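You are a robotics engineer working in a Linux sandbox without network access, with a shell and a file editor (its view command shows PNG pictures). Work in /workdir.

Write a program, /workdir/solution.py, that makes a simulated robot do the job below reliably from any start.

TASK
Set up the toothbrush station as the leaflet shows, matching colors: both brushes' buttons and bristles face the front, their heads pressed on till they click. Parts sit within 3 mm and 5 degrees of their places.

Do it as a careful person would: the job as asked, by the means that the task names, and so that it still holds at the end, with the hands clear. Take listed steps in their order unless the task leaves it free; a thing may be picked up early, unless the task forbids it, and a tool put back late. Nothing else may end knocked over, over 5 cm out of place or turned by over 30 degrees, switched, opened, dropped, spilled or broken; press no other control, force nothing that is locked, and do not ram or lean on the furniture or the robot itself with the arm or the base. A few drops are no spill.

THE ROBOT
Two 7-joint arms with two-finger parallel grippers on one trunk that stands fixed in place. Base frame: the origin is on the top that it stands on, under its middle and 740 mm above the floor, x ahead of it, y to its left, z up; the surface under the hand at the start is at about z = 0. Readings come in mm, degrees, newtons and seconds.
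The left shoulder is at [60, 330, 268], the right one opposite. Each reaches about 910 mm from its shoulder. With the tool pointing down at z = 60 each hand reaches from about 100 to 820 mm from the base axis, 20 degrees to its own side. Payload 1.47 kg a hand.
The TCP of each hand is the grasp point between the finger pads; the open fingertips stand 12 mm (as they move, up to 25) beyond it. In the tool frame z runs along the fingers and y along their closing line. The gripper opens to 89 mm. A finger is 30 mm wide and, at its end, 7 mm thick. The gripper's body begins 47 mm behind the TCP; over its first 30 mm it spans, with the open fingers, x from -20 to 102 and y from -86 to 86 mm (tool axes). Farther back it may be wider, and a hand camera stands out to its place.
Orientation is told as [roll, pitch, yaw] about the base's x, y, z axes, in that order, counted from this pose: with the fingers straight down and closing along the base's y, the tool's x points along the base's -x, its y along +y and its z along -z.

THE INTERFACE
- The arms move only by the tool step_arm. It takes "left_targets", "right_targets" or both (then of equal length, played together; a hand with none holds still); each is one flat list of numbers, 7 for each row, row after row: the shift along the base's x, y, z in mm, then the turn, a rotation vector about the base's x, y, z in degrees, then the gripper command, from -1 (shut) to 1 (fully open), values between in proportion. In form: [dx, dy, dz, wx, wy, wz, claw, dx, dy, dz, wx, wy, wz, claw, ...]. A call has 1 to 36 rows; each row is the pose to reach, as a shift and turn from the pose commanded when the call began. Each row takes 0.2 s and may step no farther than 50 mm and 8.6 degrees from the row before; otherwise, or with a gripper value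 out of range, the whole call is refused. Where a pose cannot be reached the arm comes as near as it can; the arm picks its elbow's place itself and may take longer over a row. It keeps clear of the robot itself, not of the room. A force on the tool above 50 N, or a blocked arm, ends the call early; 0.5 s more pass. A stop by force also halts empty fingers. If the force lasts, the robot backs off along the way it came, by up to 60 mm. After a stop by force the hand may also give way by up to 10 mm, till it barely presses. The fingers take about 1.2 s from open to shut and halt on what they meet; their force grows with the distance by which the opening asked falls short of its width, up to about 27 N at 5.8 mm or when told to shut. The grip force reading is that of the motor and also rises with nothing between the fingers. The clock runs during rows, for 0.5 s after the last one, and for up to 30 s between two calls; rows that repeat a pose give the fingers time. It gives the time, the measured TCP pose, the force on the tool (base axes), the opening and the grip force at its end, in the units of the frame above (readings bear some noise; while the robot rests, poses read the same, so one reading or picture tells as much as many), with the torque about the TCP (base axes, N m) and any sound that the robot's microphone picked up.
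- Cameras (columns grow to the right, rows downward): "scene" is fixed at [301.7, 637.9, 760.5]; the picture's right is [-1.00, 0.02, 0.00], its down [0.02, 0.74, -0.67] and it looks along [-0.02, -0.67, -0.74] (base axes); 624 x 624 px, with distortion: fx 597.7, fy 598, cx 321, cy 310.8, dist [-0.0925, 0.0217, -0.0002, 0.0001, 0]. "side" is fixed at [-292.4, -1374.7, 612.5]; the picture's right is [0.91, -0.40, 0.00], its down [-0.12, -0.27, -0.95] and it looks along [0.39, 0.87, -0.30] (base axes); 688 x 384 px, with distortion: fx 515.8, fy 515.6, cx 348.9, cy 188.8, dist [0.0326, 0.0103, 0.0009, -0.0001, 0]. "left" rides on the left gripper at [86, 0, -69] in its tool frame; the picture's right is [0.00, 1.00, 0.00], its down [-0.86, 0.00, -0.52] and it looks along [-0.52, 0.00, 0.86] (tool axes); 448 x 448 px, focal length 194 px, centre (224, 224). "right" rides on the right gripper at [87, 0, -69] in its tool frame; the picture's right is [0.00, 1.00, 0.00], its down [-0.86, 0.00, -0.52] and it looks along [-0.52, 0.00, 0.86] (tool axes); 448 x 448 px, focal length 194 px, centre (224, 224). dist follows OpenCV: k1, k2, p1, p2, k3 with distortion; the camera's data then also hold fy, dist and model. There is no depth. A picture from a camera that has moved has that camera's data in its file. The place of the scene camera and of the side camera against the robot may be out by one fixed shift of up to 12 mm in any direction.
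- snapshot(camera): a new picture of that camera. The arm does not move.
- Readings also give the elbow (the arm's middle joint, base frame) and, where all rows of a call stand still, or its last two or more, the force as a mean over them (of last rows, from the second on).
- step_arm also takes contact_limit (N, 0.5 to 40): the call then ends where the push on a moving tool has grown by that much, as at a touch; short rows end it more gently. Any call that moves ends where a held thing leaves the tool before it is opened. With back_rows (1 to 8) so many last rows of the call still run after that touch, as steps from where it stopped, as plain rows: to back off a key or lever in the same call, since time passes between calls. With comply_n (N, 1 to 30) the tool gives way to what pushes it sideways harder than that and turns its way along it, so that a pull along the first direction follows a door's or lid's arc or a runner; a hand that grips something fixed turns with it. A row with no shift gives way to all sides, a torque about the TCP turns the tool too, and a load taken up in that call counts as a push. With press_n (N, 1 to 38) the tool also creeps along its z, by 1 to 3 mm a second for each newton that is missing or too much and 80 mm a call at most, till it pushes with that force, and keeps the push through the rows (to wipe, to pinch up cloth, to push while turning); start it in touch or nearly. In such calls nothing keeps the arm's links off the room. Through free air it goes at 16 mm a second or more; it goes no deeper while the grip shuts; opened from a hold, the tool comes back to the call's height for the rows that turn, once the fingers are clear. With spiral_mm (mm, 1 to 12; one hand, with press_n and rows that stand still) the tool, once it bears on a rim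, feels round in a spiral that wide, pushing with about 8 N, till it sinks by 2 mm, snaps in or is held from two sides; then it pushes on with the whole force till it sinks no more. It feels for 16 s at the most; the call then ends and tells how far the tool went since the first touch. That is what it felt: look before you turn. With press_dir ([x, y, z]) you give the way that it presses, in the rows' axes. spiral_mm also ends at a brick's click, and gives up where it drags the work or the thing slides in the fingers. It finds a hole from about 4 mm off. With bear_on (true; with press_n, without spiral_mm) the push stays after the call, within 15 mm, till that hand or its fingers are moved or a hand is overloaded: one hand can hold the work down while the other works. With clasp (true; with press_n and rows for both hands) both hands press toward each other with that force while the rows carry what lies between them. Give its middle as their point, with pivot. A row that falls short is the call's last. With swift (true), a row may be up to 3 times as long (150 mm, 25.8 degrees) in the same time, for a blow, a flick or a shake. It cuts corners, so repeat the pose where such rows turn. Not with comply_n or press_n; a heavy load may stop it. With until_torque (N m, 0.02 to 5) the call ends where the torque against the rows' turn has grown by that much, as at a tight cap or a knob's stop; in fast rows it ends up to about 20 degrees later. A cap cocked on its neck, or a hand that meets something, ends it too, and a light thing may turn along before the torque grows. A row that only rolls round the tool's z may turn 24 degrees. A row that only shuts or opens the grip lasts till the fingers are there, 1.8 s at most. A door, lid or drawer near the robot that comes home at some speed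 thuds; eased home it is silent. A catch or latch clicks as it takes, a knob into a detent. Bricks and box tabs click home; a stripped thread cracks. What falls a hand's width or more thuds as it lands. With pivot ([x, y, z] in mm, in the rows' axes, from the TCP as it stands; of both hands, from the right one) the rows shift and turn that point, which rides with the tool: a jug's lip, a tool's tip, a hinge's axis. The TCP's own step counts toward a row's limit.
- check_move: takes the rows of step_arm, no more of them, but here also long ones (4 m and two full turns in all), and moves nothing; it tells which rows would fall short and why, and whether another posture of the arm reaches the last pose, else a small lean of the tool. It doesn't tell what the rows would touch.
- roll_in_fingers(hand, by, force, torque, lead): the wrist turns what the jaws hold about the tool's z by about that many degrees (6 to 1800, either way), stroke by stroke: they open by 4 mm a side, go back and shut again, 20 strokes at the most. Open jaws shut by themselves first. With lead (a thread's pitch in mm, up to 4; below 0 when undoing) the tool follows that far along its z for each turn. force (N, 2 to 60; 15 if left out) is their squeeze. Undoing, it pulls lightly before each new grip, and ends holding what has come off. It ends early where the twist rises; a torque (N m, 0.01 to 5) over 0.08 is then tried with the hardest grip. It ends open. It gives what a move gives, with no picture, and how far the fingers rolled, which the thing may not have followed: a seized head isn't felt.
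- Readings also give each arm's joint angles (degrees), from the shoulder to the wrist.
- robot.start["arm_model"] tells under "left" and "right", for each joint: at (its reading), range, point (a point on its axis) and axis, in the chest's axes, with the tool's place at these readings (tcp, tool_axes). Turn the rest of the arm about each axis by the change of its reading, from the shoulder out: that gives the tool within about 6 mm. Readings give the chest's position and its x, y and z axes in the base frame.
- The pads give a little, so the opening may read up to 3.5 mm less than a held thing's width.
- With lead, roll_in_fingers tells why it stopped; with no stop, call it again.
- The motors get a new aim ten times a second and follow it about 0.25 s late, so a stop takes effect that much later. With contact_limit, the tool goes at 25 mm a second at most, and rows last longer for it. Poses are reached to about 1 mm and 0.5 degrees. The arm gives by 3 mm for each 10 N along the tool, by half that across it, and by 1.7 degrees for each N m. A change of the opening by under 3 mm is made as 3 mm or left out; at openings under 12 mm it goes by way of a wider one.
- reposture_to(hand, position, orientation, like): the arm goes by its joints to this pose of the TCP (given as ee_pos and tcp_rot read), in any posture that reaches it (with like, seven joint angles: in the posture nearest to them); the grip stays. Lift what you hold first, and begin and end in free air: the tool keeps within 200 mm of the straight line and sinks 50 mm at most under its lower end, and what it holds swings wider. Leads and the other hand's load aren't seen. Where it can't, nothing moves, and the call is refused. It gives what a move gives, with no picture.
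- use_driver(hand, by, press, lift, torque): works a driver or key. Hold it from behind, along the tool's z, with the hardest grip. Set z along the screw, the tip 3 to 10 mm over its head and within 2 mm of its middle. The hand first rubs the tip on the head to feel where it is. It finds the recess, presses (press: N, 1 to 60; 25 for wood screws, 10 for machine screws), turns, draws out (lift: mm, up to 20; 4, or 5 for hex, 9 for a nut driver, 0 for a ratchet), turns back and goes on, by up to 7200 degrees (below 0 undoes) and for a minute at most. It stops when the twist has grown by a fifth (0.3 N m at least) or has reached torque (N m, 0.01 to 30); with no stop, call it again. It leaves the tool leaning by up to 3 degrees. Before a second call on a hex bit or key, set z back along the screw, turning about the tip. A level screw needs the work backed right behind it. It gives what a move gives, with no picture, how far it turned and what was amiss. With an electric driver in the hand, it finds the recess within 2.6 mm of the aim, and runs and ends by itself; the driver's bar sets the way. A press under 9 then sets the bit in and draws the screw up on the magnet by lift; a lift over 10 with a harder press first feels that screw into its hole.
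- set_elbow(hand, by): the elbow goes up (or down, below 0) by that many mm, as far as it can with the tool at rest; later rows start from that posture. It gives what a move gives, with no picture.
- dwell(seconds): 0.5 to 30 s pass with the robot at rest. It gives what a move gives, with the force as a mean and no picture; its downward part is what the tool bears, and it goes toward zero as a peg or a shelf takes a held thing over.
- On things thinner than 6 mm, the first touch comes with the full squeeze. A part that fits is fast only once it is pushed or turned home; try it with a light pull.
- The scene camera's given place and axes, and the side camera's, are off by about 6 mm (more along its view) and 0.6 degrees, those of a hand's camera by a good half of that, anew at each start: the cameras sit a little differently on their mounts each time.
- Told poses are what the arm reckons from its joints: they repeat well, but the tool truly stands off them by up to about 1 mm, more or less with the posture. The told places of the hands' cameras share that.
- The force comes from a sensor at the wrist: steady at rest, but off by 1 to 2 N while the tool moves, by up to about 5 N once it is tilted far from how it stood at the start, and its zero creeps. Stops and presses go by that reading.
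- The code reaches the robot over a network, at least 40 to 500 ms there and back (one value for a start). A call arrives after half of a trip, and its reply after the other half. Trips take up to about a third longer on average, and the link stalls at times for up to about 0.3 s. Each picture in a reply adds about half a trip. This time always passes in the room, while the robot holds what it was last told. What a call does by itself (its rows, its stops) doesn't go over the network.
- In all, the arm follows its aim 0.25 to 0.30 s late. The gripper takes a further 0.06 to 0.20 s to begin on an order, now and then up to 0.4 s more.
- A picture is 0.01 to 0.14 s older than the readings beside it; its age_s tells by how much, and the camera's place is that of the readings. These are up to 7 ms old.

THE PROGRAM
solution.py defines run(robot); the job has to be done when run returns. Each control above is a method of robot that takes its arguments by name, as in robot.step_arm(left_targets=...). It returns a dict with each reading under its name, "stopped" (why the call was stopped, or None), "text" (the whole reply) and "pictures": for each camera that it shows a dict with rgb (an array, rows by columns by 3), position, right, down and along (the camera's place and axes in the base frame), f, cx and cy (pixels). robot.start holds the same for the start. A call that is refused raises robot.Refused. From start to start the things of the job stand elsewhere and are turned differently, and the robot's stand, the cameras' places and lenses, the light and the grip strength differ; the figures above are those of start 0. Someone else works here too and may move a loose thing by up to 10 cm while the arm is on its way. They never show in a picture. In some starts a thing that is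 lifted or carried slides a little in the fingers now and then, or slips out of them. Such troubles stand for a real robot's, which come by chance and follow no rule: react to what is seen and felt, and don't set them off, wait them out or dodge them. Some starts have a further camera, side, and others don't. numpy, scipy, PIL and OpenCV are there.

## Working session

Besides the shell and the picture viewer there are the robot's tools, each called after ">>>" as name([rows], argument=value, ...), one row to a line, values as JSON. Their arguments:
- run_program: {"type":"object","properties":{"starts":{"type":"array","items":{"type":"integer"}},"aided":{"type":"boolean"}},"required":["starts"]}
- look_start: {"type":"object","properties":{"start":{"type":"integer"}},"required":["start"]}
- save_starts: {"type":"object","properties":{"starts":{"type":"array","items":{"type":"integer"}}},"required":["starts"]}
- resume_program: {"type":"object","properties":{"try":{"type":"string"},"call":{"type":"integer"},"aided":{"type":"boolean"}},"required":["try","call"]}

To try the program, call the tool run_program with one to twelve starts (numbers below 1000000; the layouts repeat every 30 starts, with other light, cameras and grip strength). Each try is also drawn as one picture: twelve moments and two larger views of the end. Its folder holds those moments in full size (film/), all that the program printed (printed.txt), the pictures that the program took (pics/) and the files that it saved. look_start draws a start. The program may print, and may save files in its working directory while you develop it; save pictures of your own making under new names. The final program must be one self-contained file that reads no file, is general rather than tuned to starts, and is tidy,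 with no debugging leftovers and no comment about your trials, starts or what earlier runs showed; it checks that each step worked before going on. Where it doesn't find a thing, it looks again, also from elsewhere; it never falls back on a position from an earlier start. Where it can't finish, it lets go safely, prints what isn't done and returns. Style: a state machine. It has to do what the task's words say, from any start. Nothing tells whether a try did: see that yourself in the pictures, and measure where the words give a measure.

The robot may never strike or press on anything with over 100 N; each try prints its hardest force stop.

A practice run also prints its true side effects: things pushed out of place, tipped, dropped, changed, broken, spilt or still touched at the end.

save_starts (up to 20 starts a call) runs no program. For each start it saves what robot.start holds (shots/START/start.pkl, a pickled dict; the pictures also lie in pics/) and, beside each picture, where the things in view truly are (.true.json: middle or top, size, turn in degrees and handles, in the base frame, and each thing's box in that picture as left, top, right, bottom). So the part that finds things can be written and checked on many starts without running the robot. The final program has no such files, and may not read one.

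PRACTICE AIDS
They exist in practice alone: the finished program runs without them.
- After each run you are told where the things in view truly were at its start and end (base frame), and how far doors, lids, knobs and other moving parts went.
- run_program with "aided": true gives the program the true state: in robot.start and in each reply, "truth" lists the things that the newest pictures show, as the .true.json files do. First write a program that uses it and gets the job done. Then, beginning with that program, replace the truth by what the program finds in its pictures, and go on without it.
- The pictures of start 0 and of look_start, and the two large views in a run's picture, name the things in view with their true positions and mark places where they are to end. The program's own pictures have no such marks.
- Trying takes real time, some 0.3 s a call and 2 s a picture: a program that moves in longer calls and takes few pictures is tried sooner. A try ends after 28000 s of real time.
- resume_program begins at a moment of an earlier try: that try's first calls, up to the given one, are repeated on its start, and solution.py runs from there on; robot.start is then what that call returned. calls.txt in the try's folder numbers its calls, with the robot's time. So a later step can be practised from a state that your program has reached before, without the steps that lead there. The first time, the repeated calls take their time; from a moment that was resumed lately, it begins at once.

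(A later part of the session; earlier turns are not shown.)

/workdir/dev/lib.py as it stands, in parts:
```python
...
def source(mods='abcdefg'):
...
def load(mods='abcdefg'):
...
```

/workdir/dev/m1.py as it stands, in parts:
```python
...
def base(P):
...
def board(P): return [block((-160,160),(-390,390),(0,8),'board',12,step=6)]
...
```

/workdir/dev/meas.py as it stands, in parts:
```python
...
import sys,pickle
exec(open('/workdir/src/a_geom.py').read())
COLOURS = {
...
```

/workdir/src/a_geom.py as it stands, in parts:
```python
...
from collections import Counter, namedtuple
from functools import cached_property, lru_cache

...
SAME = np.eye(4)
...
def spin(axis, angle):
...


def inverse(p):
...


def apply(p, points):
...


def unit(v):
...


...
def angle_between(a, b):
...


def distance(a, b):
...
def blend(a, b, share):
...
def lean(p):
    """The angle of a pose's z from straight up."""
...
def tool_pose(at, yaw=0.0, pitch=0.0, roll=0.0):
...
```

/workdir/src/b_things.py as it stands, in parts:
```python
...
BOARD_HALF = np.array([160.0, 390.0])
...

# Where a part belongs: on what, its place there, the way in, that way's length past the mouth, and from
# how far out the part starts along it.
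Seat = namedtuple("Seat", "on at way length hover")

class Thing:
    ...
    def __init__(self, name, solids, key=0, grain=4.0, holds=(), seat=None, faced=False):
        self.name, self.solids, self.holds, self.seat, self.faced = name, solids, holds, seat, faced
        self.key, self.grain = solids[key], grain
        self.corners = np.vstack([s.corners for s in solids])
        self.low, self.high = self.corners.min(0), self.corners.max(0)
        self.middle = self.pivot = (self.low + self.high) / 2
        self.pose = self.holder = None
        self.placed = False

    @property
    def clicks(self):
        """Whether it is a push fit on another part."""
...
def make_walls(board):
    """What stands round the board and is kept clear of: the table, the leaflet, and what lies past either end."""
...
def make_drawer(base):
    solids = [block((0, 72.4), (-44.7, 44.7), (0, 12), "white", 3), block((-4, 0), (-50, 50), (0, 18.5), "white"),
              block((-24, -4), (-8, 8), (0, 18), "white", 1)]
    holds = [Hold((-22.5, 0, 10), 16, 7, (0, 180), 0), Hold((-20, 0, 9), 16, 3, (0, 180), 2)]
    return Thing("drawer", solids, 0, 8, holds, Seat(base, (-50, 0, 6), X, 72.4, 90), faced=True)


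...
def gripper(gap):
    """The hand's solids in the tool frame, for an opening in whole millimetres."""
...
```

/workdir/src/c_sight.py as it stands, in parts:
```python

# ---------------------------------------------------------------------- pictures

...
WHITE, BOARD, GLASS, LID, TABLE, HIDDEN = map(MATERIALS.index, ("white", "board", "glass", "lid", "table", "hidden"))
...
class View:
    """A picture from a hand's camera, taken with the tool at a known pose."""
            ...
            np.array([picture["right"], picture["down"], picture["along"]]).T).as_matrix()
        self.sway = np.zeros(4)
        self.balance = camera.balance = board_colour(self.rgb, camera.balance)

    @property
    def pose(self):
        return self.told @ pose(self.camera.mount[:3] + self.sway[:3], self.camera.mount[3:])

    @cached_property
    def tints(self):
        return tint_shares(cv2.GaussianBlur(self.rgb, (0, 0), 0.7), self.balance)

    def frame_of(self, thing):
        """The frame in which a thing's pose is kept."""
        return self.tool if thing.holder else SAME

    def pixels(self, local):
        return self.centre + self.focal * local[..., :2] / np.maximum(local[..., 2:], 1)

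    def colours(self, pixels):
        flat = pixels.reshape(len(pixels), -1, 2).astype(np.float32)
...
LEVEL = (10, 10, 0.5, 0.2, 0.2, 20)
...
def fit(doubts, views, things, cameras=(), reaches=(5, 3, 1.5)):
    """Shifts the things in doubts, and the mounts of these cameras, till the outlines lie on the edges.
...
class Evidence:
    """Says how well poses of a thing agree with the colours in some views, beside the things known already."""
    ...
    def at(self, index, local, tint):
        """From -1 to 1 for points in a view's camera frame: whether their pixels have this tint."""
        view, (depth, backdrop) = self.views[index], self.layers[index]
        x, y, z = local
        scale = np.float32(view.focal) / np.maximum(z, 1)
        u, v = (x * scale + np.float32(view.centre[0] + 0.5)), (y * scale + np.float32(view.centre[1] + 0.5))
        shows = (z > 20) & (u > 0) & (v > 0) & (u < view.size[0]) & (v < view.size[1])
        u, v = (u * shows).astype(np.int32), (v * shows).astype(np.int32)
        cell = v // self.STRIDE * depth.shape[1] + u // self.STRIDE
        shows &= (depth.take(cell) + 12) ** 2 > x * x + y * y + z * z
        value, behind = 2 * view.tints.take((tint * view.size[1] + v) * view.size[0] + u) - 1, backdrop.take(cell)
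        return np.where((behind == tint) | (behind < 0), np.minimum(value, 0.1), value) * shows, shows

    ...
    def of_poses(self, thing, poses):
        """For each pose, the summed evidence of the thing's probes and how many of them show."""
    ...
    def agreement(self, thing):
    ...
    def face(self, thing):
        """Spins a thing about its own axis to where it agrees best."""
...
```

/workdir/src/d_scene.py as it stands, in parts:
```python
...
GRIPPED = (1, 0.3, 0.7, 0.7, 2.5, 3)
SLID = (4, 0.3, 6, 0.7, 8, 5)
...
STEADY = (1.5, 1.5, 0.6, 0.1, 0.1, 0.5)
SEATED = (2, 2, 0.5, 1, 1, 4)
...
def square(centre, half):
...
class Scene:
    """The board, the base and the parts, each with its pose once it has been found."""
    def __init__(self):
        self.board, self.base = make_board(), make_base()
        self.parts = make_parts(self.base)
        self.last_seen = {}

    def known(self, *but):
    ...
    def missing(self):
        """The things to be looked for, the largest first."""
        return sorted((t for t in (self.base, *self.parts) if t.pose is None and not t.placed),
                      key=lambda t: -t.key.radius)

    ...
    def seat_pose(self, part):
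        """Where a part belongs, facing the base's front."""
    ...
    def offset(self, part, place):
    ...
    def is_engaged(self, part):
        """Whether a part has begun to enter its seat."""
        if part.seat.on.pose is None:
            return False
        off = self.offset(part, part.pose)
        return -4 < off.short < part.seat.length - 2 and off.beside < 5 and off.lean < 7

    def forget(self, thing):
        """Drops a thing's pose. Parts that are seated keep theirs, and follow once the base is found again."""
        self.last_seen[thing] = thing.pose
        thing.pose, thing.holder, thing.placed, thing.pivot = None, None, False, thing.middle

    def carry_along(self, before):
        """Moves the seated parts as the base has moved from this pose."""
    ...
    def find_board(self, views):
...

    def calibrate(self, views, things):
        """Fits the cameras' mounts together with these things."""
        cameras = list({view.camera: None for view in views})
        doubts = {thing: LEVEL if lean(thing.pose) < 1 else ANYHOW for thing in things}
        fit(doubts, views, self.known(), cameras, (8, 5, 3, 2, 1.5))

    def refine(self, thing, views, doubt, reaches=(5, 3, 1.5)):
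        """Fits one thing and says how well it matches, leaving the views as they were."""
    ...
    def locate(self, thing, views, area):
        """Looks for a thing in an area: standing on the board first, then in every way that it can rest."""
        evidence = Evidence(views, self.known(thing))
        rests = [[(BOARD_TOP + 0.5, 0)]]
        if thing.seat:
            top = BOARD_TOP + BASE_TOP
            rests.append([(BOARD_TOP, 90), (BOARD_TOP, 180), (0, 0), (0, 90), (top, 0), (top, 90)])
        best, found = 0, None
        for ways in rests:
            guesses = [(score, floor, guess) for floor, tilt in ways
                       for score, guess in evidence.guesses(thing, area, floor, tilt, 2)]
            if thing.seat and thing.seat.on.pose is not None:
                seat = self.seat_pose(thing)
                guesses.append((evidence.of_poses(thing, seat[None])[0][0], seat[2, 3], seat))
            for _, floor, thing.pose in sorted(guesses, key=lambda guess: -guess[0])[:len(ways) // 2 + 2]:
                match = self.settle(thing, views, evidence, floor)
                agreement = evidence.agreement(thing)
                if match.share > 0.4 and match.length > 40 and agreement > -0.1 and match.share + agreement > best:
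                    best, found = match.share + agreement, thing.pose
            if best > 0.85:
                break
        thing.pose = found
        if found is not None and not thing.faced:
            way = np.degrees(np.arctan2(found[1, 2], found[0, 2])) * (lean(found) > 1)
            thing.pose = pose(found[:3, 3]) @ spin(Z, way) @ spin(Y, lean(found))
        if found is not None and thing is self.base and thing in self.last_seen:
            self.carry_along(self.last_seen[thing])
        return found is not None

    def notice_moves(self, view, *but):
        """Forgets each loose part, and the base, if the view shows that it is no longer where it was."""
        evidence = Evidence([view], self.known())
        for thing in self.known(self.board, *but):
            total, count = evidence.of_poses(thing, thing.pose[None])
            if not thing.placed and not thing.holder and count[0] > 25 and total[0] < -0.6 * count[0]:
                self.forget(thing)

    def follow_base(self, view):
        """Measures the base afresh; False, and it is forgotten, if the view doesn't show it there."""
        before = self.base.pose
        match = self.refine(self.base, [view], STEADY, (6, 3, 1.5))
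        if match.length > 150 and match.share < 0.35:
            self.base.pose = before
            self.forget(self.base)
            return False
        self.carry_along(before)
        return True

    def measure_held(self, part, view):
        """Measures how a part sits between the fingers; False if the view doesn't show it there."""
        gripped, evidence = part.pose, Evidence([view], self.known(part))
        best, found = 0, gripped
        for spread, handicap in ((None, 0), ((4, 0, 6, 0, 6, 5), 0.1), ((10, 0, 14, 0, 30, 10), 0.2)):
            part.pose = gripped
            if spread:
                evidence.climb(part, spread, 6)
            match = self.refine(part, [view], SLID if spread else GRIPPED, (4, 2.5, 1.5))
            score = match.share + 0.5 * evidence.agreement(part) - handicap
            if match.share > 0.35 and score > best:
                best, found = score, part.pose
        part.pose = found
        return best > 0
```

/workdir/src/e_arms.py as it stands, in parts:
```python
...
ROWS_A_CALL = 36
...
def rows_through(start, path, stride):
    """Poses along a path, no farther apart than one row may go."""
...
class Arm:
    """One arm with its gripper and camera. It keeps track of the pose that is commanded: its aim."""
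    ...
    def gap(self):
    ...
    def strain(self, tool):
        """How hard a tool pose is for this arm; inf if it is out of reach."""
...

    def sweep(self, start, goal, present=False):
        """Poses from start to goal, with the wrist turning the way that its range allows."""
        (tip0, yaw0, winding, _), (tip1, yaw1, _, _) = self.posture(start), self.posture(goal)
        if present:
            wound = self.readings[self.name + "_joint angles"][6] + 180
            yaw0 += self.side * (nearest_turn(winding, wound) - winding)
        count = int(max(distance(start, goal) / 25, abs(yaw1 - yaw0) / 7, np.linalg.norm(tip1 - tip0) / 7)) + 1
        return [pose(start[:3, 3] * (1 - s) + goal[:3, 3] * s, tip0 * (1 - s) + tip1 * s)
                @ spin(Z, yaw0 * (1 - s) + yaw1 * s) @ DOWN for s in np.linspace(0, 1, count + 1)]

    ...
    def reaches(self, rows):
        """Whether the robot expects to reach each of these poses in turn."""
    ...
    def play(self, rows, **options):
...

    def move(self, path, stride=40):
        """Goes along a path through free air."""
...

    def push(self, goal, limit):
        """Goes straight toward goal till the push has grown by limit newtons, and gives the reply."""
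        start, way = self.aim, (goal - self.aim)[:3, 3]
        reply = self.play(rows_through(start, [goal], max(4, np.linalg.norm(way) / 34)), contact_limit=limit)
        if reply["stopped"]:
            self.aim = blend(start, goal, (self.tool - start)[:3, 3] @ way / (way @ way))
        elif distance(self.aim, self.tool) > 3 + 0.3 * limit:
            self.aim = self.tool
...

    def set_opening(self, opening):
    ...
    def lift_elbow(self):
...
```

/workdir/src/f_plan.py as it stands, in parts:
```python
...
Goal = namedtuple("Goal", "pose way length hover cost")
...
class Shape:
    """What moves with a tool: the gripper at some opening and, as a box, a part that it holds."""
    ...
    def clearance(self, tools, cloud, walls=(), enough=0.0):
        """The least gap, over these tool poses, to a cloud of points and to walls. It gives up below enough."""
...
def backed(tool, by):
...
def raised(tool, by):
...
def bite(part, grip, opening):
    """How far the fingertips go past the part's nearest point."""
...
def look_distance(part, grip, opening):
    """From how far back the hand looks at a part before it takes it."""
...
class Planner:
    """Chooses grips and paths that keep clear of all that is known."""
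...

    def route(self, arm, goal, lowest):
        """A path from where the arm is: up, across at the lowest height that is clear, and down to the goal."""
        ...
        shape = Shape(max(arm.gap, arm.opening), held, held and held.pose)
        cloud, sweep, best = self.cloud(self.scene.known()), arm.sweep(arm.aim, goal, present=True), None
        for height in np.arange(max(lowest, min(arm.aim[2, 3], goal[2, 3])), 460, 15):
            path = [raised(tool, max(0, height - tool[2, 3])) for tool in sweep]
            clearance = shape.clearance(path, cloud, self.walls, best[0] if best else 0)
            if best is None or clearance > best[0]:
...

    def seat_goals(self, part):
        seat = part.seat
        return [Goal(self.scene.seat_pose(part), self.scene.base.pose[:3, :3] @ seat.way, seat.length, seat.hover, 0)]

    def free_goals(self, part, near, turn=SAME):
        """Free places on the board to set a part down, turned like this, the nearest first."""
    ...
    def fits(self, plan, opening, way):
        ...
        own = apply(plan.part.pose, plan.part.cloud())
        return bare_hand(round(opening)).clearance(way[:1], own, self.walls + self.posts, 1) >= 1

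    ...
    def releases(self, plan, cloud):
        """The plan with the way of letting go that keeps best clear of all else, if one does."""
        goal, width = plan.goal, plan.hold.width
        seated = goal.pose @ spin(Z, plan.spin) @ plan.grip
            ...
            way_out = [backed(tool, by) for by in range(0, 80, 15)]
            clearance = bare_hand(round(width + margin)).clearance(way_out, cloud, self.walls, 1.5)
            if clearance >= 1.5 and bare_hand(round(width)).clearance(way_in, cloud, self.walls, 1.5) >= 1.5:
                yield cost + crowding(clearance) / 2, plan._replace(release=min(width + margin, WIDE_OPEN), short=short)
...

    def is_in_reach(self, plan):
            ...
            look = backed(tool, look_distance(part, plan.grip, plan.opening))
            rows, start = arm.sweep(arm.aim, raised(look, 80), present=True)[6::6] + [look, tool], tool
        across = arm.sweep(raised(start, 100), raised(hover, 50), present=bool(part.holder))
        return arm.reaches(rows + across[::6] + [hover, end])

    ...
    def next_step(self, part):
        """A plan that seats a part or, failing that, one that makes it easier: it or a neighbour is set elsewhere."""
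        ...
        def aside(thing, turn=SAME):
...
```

```bash
cd /workdir; python - <<'E'
def edit(p,*pairs):
    s=open(p).read()
    for a,b in pairs:
        assert s.count(a)==1,(p,a,s.count(a)); s=s.replace(a,b)
    open(p,'w').write(s)
edit('src/b_things.py',
('''# Where a part belongs: on what, its place there, the way in, that way's length past the mouth, and from
# how far out the part starts along it.
Seat = namedtuple("Seat", "on at way length hover")''','''# Where a part belongs: on what, its place there, the way in, that way's length past the mouth, from how
# far out the part starts along it, and how high above its resting place it goes in.
Seat = namedtuple("Seat", "on at way length hover lift", defaults=[0])'''),
("Seat(base, (-50, 0, 6), X, 72.4, 90)","Seat(base, (-50, 0, 4.2), X, 72.4, 90, 1.8)"),
("        self.placed = False\n","        self.placed = self.clicked = False\n"))
edit('src/d_scene.py',
("        self.last_seen = {}\n","        self.last_seen, self.walls = {}, []\n"),
('''        return sorted((t for t in (self.base, *self.parts) if t.pose is None and not t.placed),
                      key=lambda t: -t.key.radius)''','''        return sorted((t for t in (self.base, *self.parts) if t.pose is None), key=lambda t: (bool(t.seat), -t.key.radius))'''),
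('''    def forget(self, thing):''','''    def is_in_place(self, part, slack=0.0):
        if not self.is_engaged(part) or part.clicks and not part.clicked:
            return False
        off = self.offset(part, part.pose)
        return max(abs(off.short), off.beside) < 3 + slack and max(off.lean, off.spun) < 3.5 + slack + 3 * part.clicks

    def forget(self, thing):'''),
("        if part.seat.on.pose is None:\n","        if part.seat.on.pose is None or self.base.pose is None:\n"),
("            if thing.seat and thing.seat.on.pose is not None:\n","            if thing.seat and thing.seat.on.pose is not None and self.base.pose is not None:\n"),
('''    def calibrate(self, views, things):''','''    def calibrate(self, views, things, reaches):'''),
('''        fit(doubts, views, self.known(), cameras, (8, 5, 3, 2, 1.5))
''','''        fit(doubts, views, self.known(), cameras, reaches)
        self.refine(self.board, views, LEVEL, (6, 3))
        self.walls = make_walls(self.board)
'''),
('''        if found is not None and not thing.faced:
            way = np.degrees(np.arctan2(found[1, 2], found[0, 2])) * (lean(found) > 1)
            thing.pose = pose(found[:3, 3]) @ spin(Z, way) @ spin(Y, lean(found))
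        if found is not None and thing is self.base and thing in self.last_seen:
            self.carry_along(self.last_seen[thing])
        return found is not None
''','''        if found is None:
            return False
        if not thing.faced:
            way = np.degrees(np.arctan2(found[1, 2], found[0, 2])) * (lean(found) > 1)
            thing.pose = pose(found[:3, 3]) @ spin(Z, way) @ spin(Y, lean(found))
        if thing.seat:
            thing.placed = self.is_in_place(thing, 1.5)
        elif thing in self.last_seen:
            self.carry_along(self.last_seen[thing])
        return True

    def relocate(self, thing, view):
        """Looks for a thing that has left its place, nearby in the same view."""
        self.forget(thing)
        return self.locate(thing, [view], square(self.last_seen[thing][:3, 3], 140))

    def confirm(self, thing, view, doubt):
        """Measures a thing afresh; False if the view doesn't show it where it is thought to be."""
        before, evidence = thing.pose, Evidence([view], self.known(thing))
        if thing.faced and thing.key.radius < 40:
            evidence.face(thing)
            if angle_between(before, thing.pose) < 15:
                thing.pose = before
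        if self.refine(thing, [view], doubt, (7, 4, 2.5, 1.5)).share > 0.4 and evidence.agreement(thing) > -0.25:
            return True
        thing.pose = before
        return False
'''),
('''        """Forgets each loose part, and the base, if the view shows that it is no longer where it was."""
        evidence = Evidence([view], self.known())
        for thing in self.known(self.board, *but):
            total, count = evidence.of_poses(thing, thing.pose[None])
            if not thing.placed and not thing.holder and count[0] > 25 and total[0] < -0.6 * count[0]:
                self.forget(thing)
''','''        """Looks anew for each thing that the view shows to have left its place; says whether there was one."""
        evidence, gone = Evidence([view], self.known()), []
        for thing in self.known(self.board, *but):
            total, count = evidence.of_poses(thing, thing.pose[None])
            if not thing.holder and count[0] > 25 and total[0] < -0.6 * count[0]:
                gone.append(thing)
        for thing in gone:
            self.relocate(thing, view)
        return bool(gone)
'''),
('''        """Measures the base afresh; False, and it is forgotten, if the view doesn't show it there."""''','''        """Measures the base afresh; False if it has left its place, and is then looked for anew."""'''),
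("            self.forget(self.base)\n","            self.relocate(self.base, view)\n"),
('''        """Measures how a part sits between the fingers; False if the view doesn't show it there."""
        gripped, evidence = part.pose, Evidence([view], self.known(part))
        best, found = 0, gripped
''','''        """Measures how a part sits in the fingers, against its seat; False if the view doesn't show it there."""
        gripped, evidence = part.pose, Evidence([view], self.known(part))
        best, start, doubt = 0, gripped, None
'''),
('''                best, found = score, part.pose
        part.pose = found
        return best > 0
''','''                best, start, doubt = (score, part.pose, SLID) if spread else (score, gripped, GRIPPED)
        part.pose = start
        if doubt:
            fit({part: doubt, part.seat.on: SEATED, self.base: STEADY}, [view], self.known(), reaches=(4, 2.5, 1.5))
        return bool(doubt)
'''))
edit('src/c_sight.py',
('''        return np.where((behind == tint) | (behind < 0)''','''        shows &= (behind != GLASS) & (behind != LID) | (tint <= LID)
        return np.where((behind == tint) | (behind < 0)'''))
edit('src/e_arms.py',
("def sweep(self, start, goal, present=False):","def sweep(self, start, goal, stride, present=False):"),
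("distance(start, goal) / 25, abs(yaw1 - yaw0) / 7, np.linalg.norm(tip1 - tip0) / 7)) + 1","distance(start, goal) / stride, np.linalg.norm([*tip1 - tip0, yaw1 - yaw0]) / 7.5)) + 1"),
("    def move(self, path, stride=40):","    def move(self, path, stride=45):"),
('''    def push(self, goal, limit):
        """Goes straight toward goal till the push has grown by limit newtons, and gives the reply."""
        start, way = self.aim, (goal - self.aim)[:3, 3]
        reply = self.play(rows_through(start, [goal], max(4, np.linalg.norm(way) / 34)), contact_limit=limit)
        if reply["stopped"]:
            self.aim = blend(start, goal, (self.tool - start)[:3, 3] @ way / (way @ way))
''','''    def push(self, path, limit):
        """Feels its way along a short path till the push has grown by limit newtons, and gives the reply."""
        start, goal = [self.aim, *path][-2:]
        way = (goal - start)[:3, 3]
        reply = self.play(rows_through(self.aim, path, max(4, np.linalg.norm(way) / 24))[:ROWS_A_CALL], contact_limit=limit)
        if reply["stopped"]:
            on_the_way = blend(start, goal, (self.tool - start)[:3, 3] @ way / max(way @ way, 1e-6))
            self.aim = on_the_way if distance(on_the_way, self.tool) < 3 else self.tool
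'''))
edit('src/f_plan.py',
('''    @cached_property
    def walls(self):
        return make_walls(self.scene.board)

''',''),
('''    def route(self, arm, goal, lowest):''','''    def route(self, arm, goal, lowest, stride):'''),
("arm.sweep(arm.aim, goal, present=True), None","arm.sweep(arm.aim, goal, stride, present=True), None"),
("shape.clearance(path, cloud, self.walls,","shape.clearance(path, cloud, self.scene.walls,"),
("own, self.walls + self.posts","own, self.scene.walls + self.posts"),
("clearance(way_out, cloud, self.walls, 1.5)","clearance(way_out, cloud, walls, 1.5)"),
("clearance(way_in, cloud, self.walls, 1.5)","clearance(way_in, cloud, walls, 1.5)"),
("goal, width = plan.goal, plan.hold.width","goal, width, walls = plan.goal, plan.hold.width, self.scene.walls"),
("raised(look, 80), present=True)[6::6]","raised(look, 80), 50, present=True)[6::6]"),
("raised(hover, 50), present","raised(hover, 50), 50, present"),
('''        return [Goal(self.scene.seat_pose(part), self.scene.base.pose[:3, :3] @ seat.way, seat.length, seat.hover, 0)]''',
'''        way = self.scene.base.pose[:3, :3] @ seat.way
        return [Goal(raised(self.scene.seat_pose(part), seat.lift), way, seat.length, seat.hover, 0)]'''))
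E
cat > src/g_job.py <<'E'


# ---------------------------------------------------------------------- the job

CRUISE = 225
TOUCH = 6
PRESSES = (16, 24, 32)
TRIES_A_PART = 12

# Where a hand stands to look the board over, from the base and toward its own side: x, y, z, yaw, pitch.
OUTLOOKS = ((-100, 250, 260, 15, 0), (-160, 110, 235, 5, -25), (-40, 60, 235, 90, 0), (-60, 190, 240, 170, 0))
# Where it stands to look round one place.
CLOSE_LOOKS = ((-40, 0, 225, 20, 0), (0, -40, 225, 90, 0), (40, 0, 225, 170, 0))
# Where a part that meets its seat's rim is tried next, in mm along and across the line of sight.
HOPS = 1.8 * np.array([(0, 0), (0, 0), (1, 0), (-1, 0), (0.5, 0.9), (-0.5, -0.9), (0.5, -0.9), (-0.5, 0.9), (2, 0),
                       (-2, 0), (0, 0), (1.5, 0.9), (-1.5, -0.9), (1.5, -0.9), (-1.5, 0.9), (3, 0), (-3, 0)])


class Job:
    """The state machine. Each state is a method that gives the next state, or None at the end."""

    def __init__(self, robot):
        self.robot, readings = robot, dict(robot.start)
        self.arms = [Arm(robot, readings, "right", -1), Arm(robot, readings, "left", 1)]
        self.scene = Scene()
        self.planner = Planner(self.scene, self.arms)
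        self.views = [self.view(arm, robot.start["pictures"][arm.name]) for arm in self.arms]
        self.plan, self.ending, self.surveyed = None, False, False
        self.tries, self.searches, self.setbacks = Counter(), Counter(), Counter()

    def run(self):
        state = self.find_station
        while state:
            try:
                state = state()
            except (Halted, self.robot.Refused):
                state = self.recover

    # ------------------------------------------------------------------ what the states share

    @property
    def held(self):
        return next((part for part in self.scene.parts if part.holder), None)

    def view(self, arm, picture):
        return View(arm.camera, picture, arm.tool, [(gripper(round(each.gap)), each.tool) for each in self.arms])

    def look(self, arm):
        reply = self.robot.snapshot(camera=arm.name)
        arm.readings.update(reply)
        return self.view(arm, reply["pictures"][arm.name])

    def park(self, arm):
        rest = tool_pose((330, 400 * arm.side, 380), 50 * arm.side)
        if distance(arm.aim, rest) > 10:
            arm.move(self.planner.route(arm, rest, CRUISE, 45))

    def go(self, arm, goal, lowest=CRUISE, stride=45):
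        """Brings a hand to a pose, with the other arm out of its way."""
        self.park(next(other for other in self.arms if other is not arm))
        arm.move(self.planner.route(arm, goal, lowest, stride), stride)
        arm.lift_elbow()

    def views_round(self, arm, centre, outlooks):
        """Pictures from those of these places round a centre that the arm reaches."""
        for x, y, z, yaw, pitch in outlooks:
            tool = tool_pose((centre[0] + x, centre[1] + y * arm.side, z), yaw * arm.side, pitch)
            tool = self.planner.clear_above(arm, tool)
            if tool is not None:
                self.go(arm, tool)
                yield self.look(arm)

    def goal(self):
        """The plan's goal; a seat is taken from where it was seen last."""
        return self.planner.seat_goals(self.plan.part)[0] if self.plan.goal.length else self.plan.goal

    def tool_at(self, out):
        """The tool's pose with the held part so far out from its goal."""
        goal = self.goal()
        return pose(-goal.way * out) @ goal.pose @ spin(Z, self.plan.spin) @ inverse(self.plan.part.pose)

    def still_out(self):
        return float((self.tool_at(0) - self.plan.arm.tool)[:3, 3] @ self.goal().way)

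    def has_slipped(self):
        return self.plan.arm.gap < min(self.plan.hold.width / 2, 9)

    def let_go(self, opening):
        """Opens the fingers, leaves the part where they held it, and draws the hand back."""
        arm, part = self.plan.arm, self.plan.part
        if part.holder:
            part.pose, part.holder, part.pivot = arm.tool @ part.pose, None, part.middle
        arm.set_opening(opening)
        arm.move([backed(arm.aim, 15), backed(arm.aim, 72)], 25)

    # ------------------------------------------------------------------ finding things

    def find_station(self):
        """Finds the board and the base in the first pictures, or else in further ones from high up."""
        scene = self.scene
        for arm in (*self.arms, None):
            scene.find_board(self.views)
            if scene.board.pose is not None and scene.locate(scene.base, self.views, square(scene.board.centre, BOARD_HALF)):
                scene.calibrate(self.views, [scene.board, scene.base], (10, 6, 3, 1.5))
                return self.survey
            if arm:
                arm.move([tool_pose((300, 170 * arm.side, 380))])
                self.views.append(self.look(arm))
        return self.finish

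    def survey(self):
        """Looks the board over with each hand, learns how the cameras sit, and finds the parts."""
        scene = self.scene
        for arm in self.arms:
            self.views += self.views_round(arm, scene.base.centre, OUTLOOKS)
        scene.calibrate(self.views, [scene.base], (10, 6, 3, 1.5))
        for part in scene.missing():
            scene.locate(part, self.views, square(scene.board.centre, BOARD_HALF + (70, 30)))
        scene.calibrate(self.views, scene.known(scene.board), (2.5, 1.5))
        self.surveyed = True
        return self.choose

    def find(self):
        """Looks for a missing thing: round where it was seen last, then all over the board."""
        scene = self.scene
        thing = min(scene.missing(), key=lambda t: self.searches[t])
        arms, views = [self.held.holder] if self.held else self.arms, []
        self.searches[thing] += 1
        if thing in scene.last_seen and self.searches[thing] == 1:
            centre = scene.last_seen[thing][:3, 3]
            arm = min(arms, key=lambda a: a.strain(tool_pose((*centre[:2], CRUISE), 90 * a.side)))
            views, area = list(self.views_round(arm, centre, CLOSE_LOOKS)), square(centre, 200)
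        else:
            centre = scene.board.centre + (40 - 45 * self.searches[thing] % 90, 0, 0)
            views = [view for arm in arms for view in self.views_round(arm, centre, OUTLOOKS)]
            area = square(scene.board.centre, BOARD_HALF + (130, 130))
        for view in views:
            scene.notice_moves(view)
        for lost in scene.missing():
            if views and scene.locate(lost, views, area):
                self.searches[lost] = 0
        if not self.held:
            return self.choose
        if thing.pose is None:
            return self.find if self.searches[thing] < 3 else self.finish
        return self.replan

    # ------------------------------------------------------------------ one part

    def choose(self):
        """Plans for the first part in the leaflet's order that is not in its place."""
        scene = self.scene
        part = next((part for part in scene.parts if not part.placed), None)
        if self.ending:
            return self.finish
        needed = [thing for thing in scene.missing() if thing in (part, scene.base)]
        if any(self.searches[thing] < (4 if thing in needed else 2) for thing in scene.missing()):
            return self.find
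        if part is None:
            return self.inspect
        self.tries[part] += 1
        self.setbacks.clear()
        self.plan = None if needed or self.tries[part] > TRIES_A_PART else self.planner.next_step(part)
        return self.approach if self.plan else self.finish

    def approach(self):
        """Looks at the part from close by, as it may have been moved."""
        arm, part, scene = self.plan.arm, self.plan.part, self.scene
        arm.opening, before = self.plan.opening, part.pose
        self.go(arm, backed(part.pose @ self.plan.grip, look_distance(part, self.plan.grip, arm.opening)))
        view = self.look(arm)
        if not scene.confirm(part, view, LEVEL):
            scene.relocate(part, view)
            return self.choose
        if scene.notice_moves(view, part) or distance(before, part.pose) > 5 or angle_between(before, part.pose) > 12:
            return self.choose
        return self.grasp

    def grasp(self):
        """Feels its way down to the part, shuts the fingers and checks their gap."""
        plan, arm, part = self.plan, self.plan.arm, self.plan.part
        tool, engaged = part.pose @ plan.grip, self.scene.is_engaged(part)
        arm.move([backed(tool, bite(part, plan.grip, plan.opening) + out) for out in (35, 10)], 25)
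        arm.push([tool], TOUCH)
        held = inverse(arm.tool) @ part.pose
        if distance(arm.tool, tool) < 3:
            arm.set_opening(0)
        if not plan.hold.width - 4 < arm.gap < plan.hold.width + 3.5:
            self.planner.failures[part, arm, plan.hold] += 4
            self.scene.forget(part)
            self.let_go(plan.opening)
            return self.choose
        part.pose, part.holder, part.pivot = pose(-Y * apply(held, plan.hold.at)[1]) @ held, arm, np.array(plan.hold.at, float)
        self.pickup = arm.aim[2, 3]
        return self.insert if engaged and plan.goal.length else self.carry

    def carry(self):
        """Lifts the part clear and brings it before its goal."""
        lowest, self.pickup = self.pickup + 35, 0
        self.go(self.plan.arm, raised(self.tool_at(self.goal().hover), 20 * (1 + self.goal().way[2])), lowest, 30)
        return self.lose if self.has_slipped() else self.align

    def align(self):
        """Measures the part in the fingers and its goal in one picture."""
        plan, scene = self.plan, self.scene
        view = self.look(plan.arm)
        if self.has_slipped():
            return self.lose
        if not scene.follow_base(view) or scene.notice_moves(view, scene.base):
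            return self.replan
        if not scene.measure_held(plan.part, view):
            return self.put_down if plan.goal.length else self.insert
        grip = inverse(plan.part.pose)
        return self.replan if distance(grip, plan.grip) > 6 or angle_between(grip, plan.grip) > 5 else self.insert

    def replan(self):
        """Plans anew for the held part, after it has slid or something has moved."""
        plan, scene = self.plan, self.scene
        self.setbacks["replan"] += 1
        if scene.base.pose is None:
            return self.find
        if not plan.goal.length or self.setbacks["replan"] > 5 or plan.part.seat.on.pose is None:
            return self.put_down
        held = plan._replace(grip=inverse(plan.part.pose))
        self.plan = self.planner.plan(plan.part, self.planner.seat_goals(plan.part), 90, held) or plan
        return self.put_down if self.plan is plan else self.carry

    def put_down(self):
        """Plans to set the held part down at a free place, to be taken afresh."""
        plan, part = self.plan, self.plan.part
        self.setbacks["put down"] += 1
        held = plan._replace(grip=inverse(part.pose))
        for turn in (SAME, spin(Y, 90)) if self.setbacks["put down"] < 4 else ():
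            self.plan = self.planner.plan(part, self.planner.free_goals(part, plan.arm.tool[:3, 3], turn), 120, held)
            if self.plan:
                return self.carry
        self.plan = plan
        return self.finish

    def insert(self):
        """Feels the part into its seat, or down onto the board."""
        plan, arm, goal = self.plan, self.plan.arm, self.goal()
        sight = unit(np.cross(goal.way, np.cross(arm.tool[:3, :3] @ (-0.5, 0, 0.87), goal.way)))
        hop = pose(HOPS[self.setbacks["rim"]] @ (sight, np.cross(goal.way, sight)) * bool(goal.length))
        end = plan.short or -5
        reply = arm.push([hop @ self.tool_at(max(self.still_out(), end + 7)), hop @ self.tool_at(end)], TOUCH)
        if not reply["stopped"] and not plan.short:
            reply = arm.push([hop @ self.tool_at(-20)], TOUCH)
        plan.part.clicked |= plan.part.clicks and has_clicked(reply)
        if self.has_slipped():
            return self.lose
        if goal.length and self.still_out() > (goal.length - 3.5 if goal.way[2] < -0.9 else 3):
            return self.back_off
        return self.press if goal.length and plan.part.clicks else self.release

    def back_off(self):
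        """The part has met its seat's rim: that tells how far it hangs out, and it is tried a little aside."""
        arm, part, goal = self.plan.arm, self.plan.part, self.goal()
        early = self.still_out() - goal.length
        if 2 < early < 15:
            part.pose = inverse(arm.tool) @ pose(goal.way * early) @ arm.tool @ part.pose
        self.setbacks["rim"] += 1
        spent = self.setbacks["rim"] == len(HOPS)
        afresh = spent or early >= 15 or not HOPS[self.setbacks["rim"]].any()
        arm.move([pose(-goal.way * max(5, (goal.hover - self.still_out()) * afresh)) @ arm.aim], 20)
        if spent:
            self.setbacks["rim"] = 0
            return self.put_down
        return self.align if afresh else self.insert

    def press(self):
        """Presses a head on, harder each time, till it clicks."""
        arm, part = self.plan.arm, self.plan.part
        for limit in PRESSES:
            if not part.clicked:
                deeper = max(self.still_out(), 0) + 0.3 * limit + 2.5
                part.clicked = has_clicked(arm.push([pose(self.goal().way * deeper) @ arm.aim], limit))
        return self.release

    def release(self):
        plan, goal = self.plan, self.goal()
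        self.let_go(plan.release)
        if goal.way[2] < -0.9:
            plan.part.pose = pose(Z * (goal.pose[2, 3] - plan.part.pose[2, 3])) @ plan.part.pose
        else:
            plan.part.pose = raised(plan.part.pose, -plan.part.seat.lift)
        return self.verify

    def verify(self):
        """Looks whether the part has stayed where it was put, and is in its place."""
        part, scene = self.plan.part, self.scene
        view = self.look(self.plan.arm)
        steady = scene.follow_base(view)
        if not steady or not scene.confirm(part, view, SEATED if self.plan.goal.length else LEVEL):
            scene.forget(part)
        else:
            part.placed = scene.is_in_place(part, min(1.5, 0.5 * (self.tries[part] - 1)))
        scene.notice_moves(view, part)
        return self.choose

    def lose(self):
        """The part has left the fingers."""
        arm, part = self.plan.arm, self.plan.part
        part.pose, arm.opening = arm.tool @ part.pose, self.plan.release
        self.scene.forget(part)
        arm.set_opening(arm.opening)
        return self.choose

    # ------------------------------------------------------------------ trouble, and the end

    def recover(self):
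        """A move was stopped, fell short or was refused."""
        self.tries["halts"] += 1
        if self.held and self.has_slipped():
            return self.lose
        if self.tries["halts"] > 15:
            return self.give_up
        if self.held:
            self.setbacks["halt"] += 1
            return self.carry if self.setbacks["halt"] == 1 else self.put_down
        if self.plan:
            self.planner.failures[self.plan.part, self.plan.arm, self.plan.hold] += 8
        return self.choose if self.surveyed else self.find_station

    def give_up(self):
        """Sets down what is held before it ends."""
        first, self.ending = not self.ending, True
        return self.put_down if first and self.held else self.finish

    def inspect(self):
        """A last look at the whole station from the front."""
        scene, arm = self.scene, self.plan.arm
        for view in self.views_round(arm, scene.base.centre, [(-170, 0, 250, 10, -25)]):
            if scene.follow_base(view):
                scene.notice_moves(view, scene.base)
        self.tries["inspections"] += 1
        done = all(part.placed for part in scene.parts)
        return self.finish if done or self.tries["inspections"] > 3 else self.choose

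    def finish(self):
        """Lowers and lets go of what is still held, takes the hands away and tells what is not done."""
        for step in (self.lower, *(partial(self.park, arm) for arm in self.arms)):
            with suppress(Halted, self.robot.Refused):
                step()
        left = [part.name for part in self.scene.parts if not part.placed]
        print("Not in place: " + ", ".join(left) if left else "The toothbrush station is set up.")

    def lower(self):
        if self.held:
            arm = self.held.holder
            for _ in range(4):
                if arm.push([raised(arm.aim, -90)], TOUCH)["stopped"]:
                    break
            self.let_go(self.plan.release)


def has_clicked(reply):
    return bool(re.search("snap|click", str(reply.get("heard"))))


def run(robot):
    Job(robot).run()
E
python - <<'E'
def edit(p,*pairs):
    s=open(p).read()
    for a,b in pairs:
        assert s.count(a)==1,(p,a,s.count(a)); s=s.replace(a,b)
    open(p,'w').write(s)
edit('/workdir/src/a_geom.py',("from functools import cached_property, lru_cache","from contextlib import suppress\nfrom functools import cached_property, lru_cache, partial"))
edit('/workdir/src/g_job.py',("self.plan, self.ending, self.surveyed = None, False, False","self.plan, self.pickup, self.ending, self.surveyed = None, 0, False, False"))
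edit('/workdir/src/f_plan.py',('''    def route(self, arm, goal, lowest, stride):
        """A path from where the arm is: up, across at the lowest height that is clear, and down to the goal."""
        held = next((part for part in self.scene.parts if part.holder is arm), None)
        shape = Shape(max(arm.gap, arm.opening), held, held and held.pose)
        cloud, sweep''','''    def shape(self, arm):
        held = next((part for part in self.scene.parts if part.holder is arm), None)
        return Shape(max(arm.gap, arm.opening), held, held and held.pose)

    def clear_above(self, arm, tool):
        """The lowest pose from this one up that the arm reaches and that is well clear of all, or None."""
        shape, cloud = self.shape(arm), self.cloud(self.scene.known())
        higher = (raised(tool, by) for by in range(0, 200, 20))
        return next((t for t in higher if arm.strain(t) < 20 and shape.clearance([t], cloud, self.scene.walls) > 22), None)

    def route(self, arm, goal, lowest, stride):
        """A path from where the arm is: up, across at the lowest height that is clear, and down to the goal."""
        shape = self.shape(arm)
        cloud, sweep'''))
E
cat > dev/ed.py <<'E'
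def edit(p,*pairs):
    p=p if p.startswith('/') else '/workdir/'+p
    s=open(p).read()
    for a,b in pairs:
        assert s.count(a)==1,(p,a,s.count(a)); s=s.replace(a,b)
    open(p,'w').write(s)
E
cd dev; python -c "from lib import *; g=load(); print(len(source().splitlines()))"; grep -n "heard" ../runs/01[0-4]*/printed.txt | head -5; python - <<'E'
import pickle
D=pickle.load(open('/workdir/runs/010_start9/data.pkl','rb'))
print(D[0][2].keys()); print(D[-2][3].keys()); print(D[-2][3]['text'])
E
```

```text
1627
../runs/010_start9/printed.txt:119:r want [380.   40.  247.6] got [380.3, 40.4, 261.2] [0.0, -0.3, 0.2] F [-0.2, 0.2, 1.0] T [0.03, -0.09, 0.0] gap 10.7 25.1 t 258.6 {'heard': 'snap', 'stopped in row 10 (right hand)': "the force on the tool changed by as much as was asked; the commanded pose now lies on the row's line, as far along as the tool got"}
../runs/010_start9/printed.txt:120:['time_s: 258.6', 'heard: snap', "stopped in row 10 (right hand): the force on the tool changed by as much as was asked; the commanded pose now lies on the row's line, as far along as the tool got"]
../runs/010_start9/printed.txt:170:r want [380.  100.  247.6] got [380.9, 101.2, 260.8] [0.3, -0.1, 0.0] F [0.3, -0.1, 1.1] T [-0.05, -0.01, 0.0] gap 10.7 24.7 t 297.3 {'heard': 'snap', 'stopped in row 9 (right hand)': "the force on the tool changed by as much as was asked; the commanded pose now lies on the row's line, as far along as the tool got"}
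../runs/010_start9/printed.txt:171:['time_s: 297.3', 'heard: snap', "stopped in row 9 (right hand): the force on the tool changed by as much as was asked; the commanded pose now lies on the row's line, as far along as the tool got"]
dict_keys(['position', 'right', 'down', 'along', 'f', 'cx', 'cy', 'age_s', 'rgb'])
dict_keys(['stopped', 'text', 'time_s', 'left_ee_pos', 'left_tcp_rot', 'left_contact_force', 'left_wrist_torque', 'left_finger_gap', 'left_finger_force', 'left_joint angles', 'left_elbow', 'right_ee_pos', 'right_tcp_rot', 'right_contact_force', 'right_wrist_torque', 'right_finger_gap', 'right_finger_force', 'right_joint angles', 'right_elbow', "right joints allow a turn about the tool's z of", 'chest position', 'chest axes'])
time_s: 304.1
left_ee_pos: [300.3, 300.0, 349.9]
left_tcp_rot: [0.4, 0.0, -0.1]
left_contact_force: [-0.3, 0.2, -0.1]
left_wrist_torque: [-0.04, -0.06, 0.0]
left_finger_gap: 35.7
left_finger_force: 0.1
left_joint angles: [88.4, -71.4, -33.9, 130.0, -35.4, 113.8, -119.5]
left_elbow: [82.0, 594.9, 402.9]
right_ee_pos: [378.2, 97.7, 274.3]
right_tcp_rot: [0.1, 0.0, 0.0]
right_contact_force: [-0.2, 0.3, 0.2]
right_wrist_torque: [-0.05, -0.05, 0.01]
right_finger_gap: 21.6
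right_finger_force: 0.1
right_joint angles: [52.5, 10.8, 0.9, 96.1, -0.1, 73.0, -126.5]
right_elbow: [123.9, -245.1, 546.1]
right joints allow a turn about the tool's z of: [300.0, -50.0]
chest position: [-0.1, -0.1, 268.1]
chest axes: [[1.0, 0.0, 0.0], [0.0, 1.0, 0.0], [0.0, 0.0, 1.0]]
```

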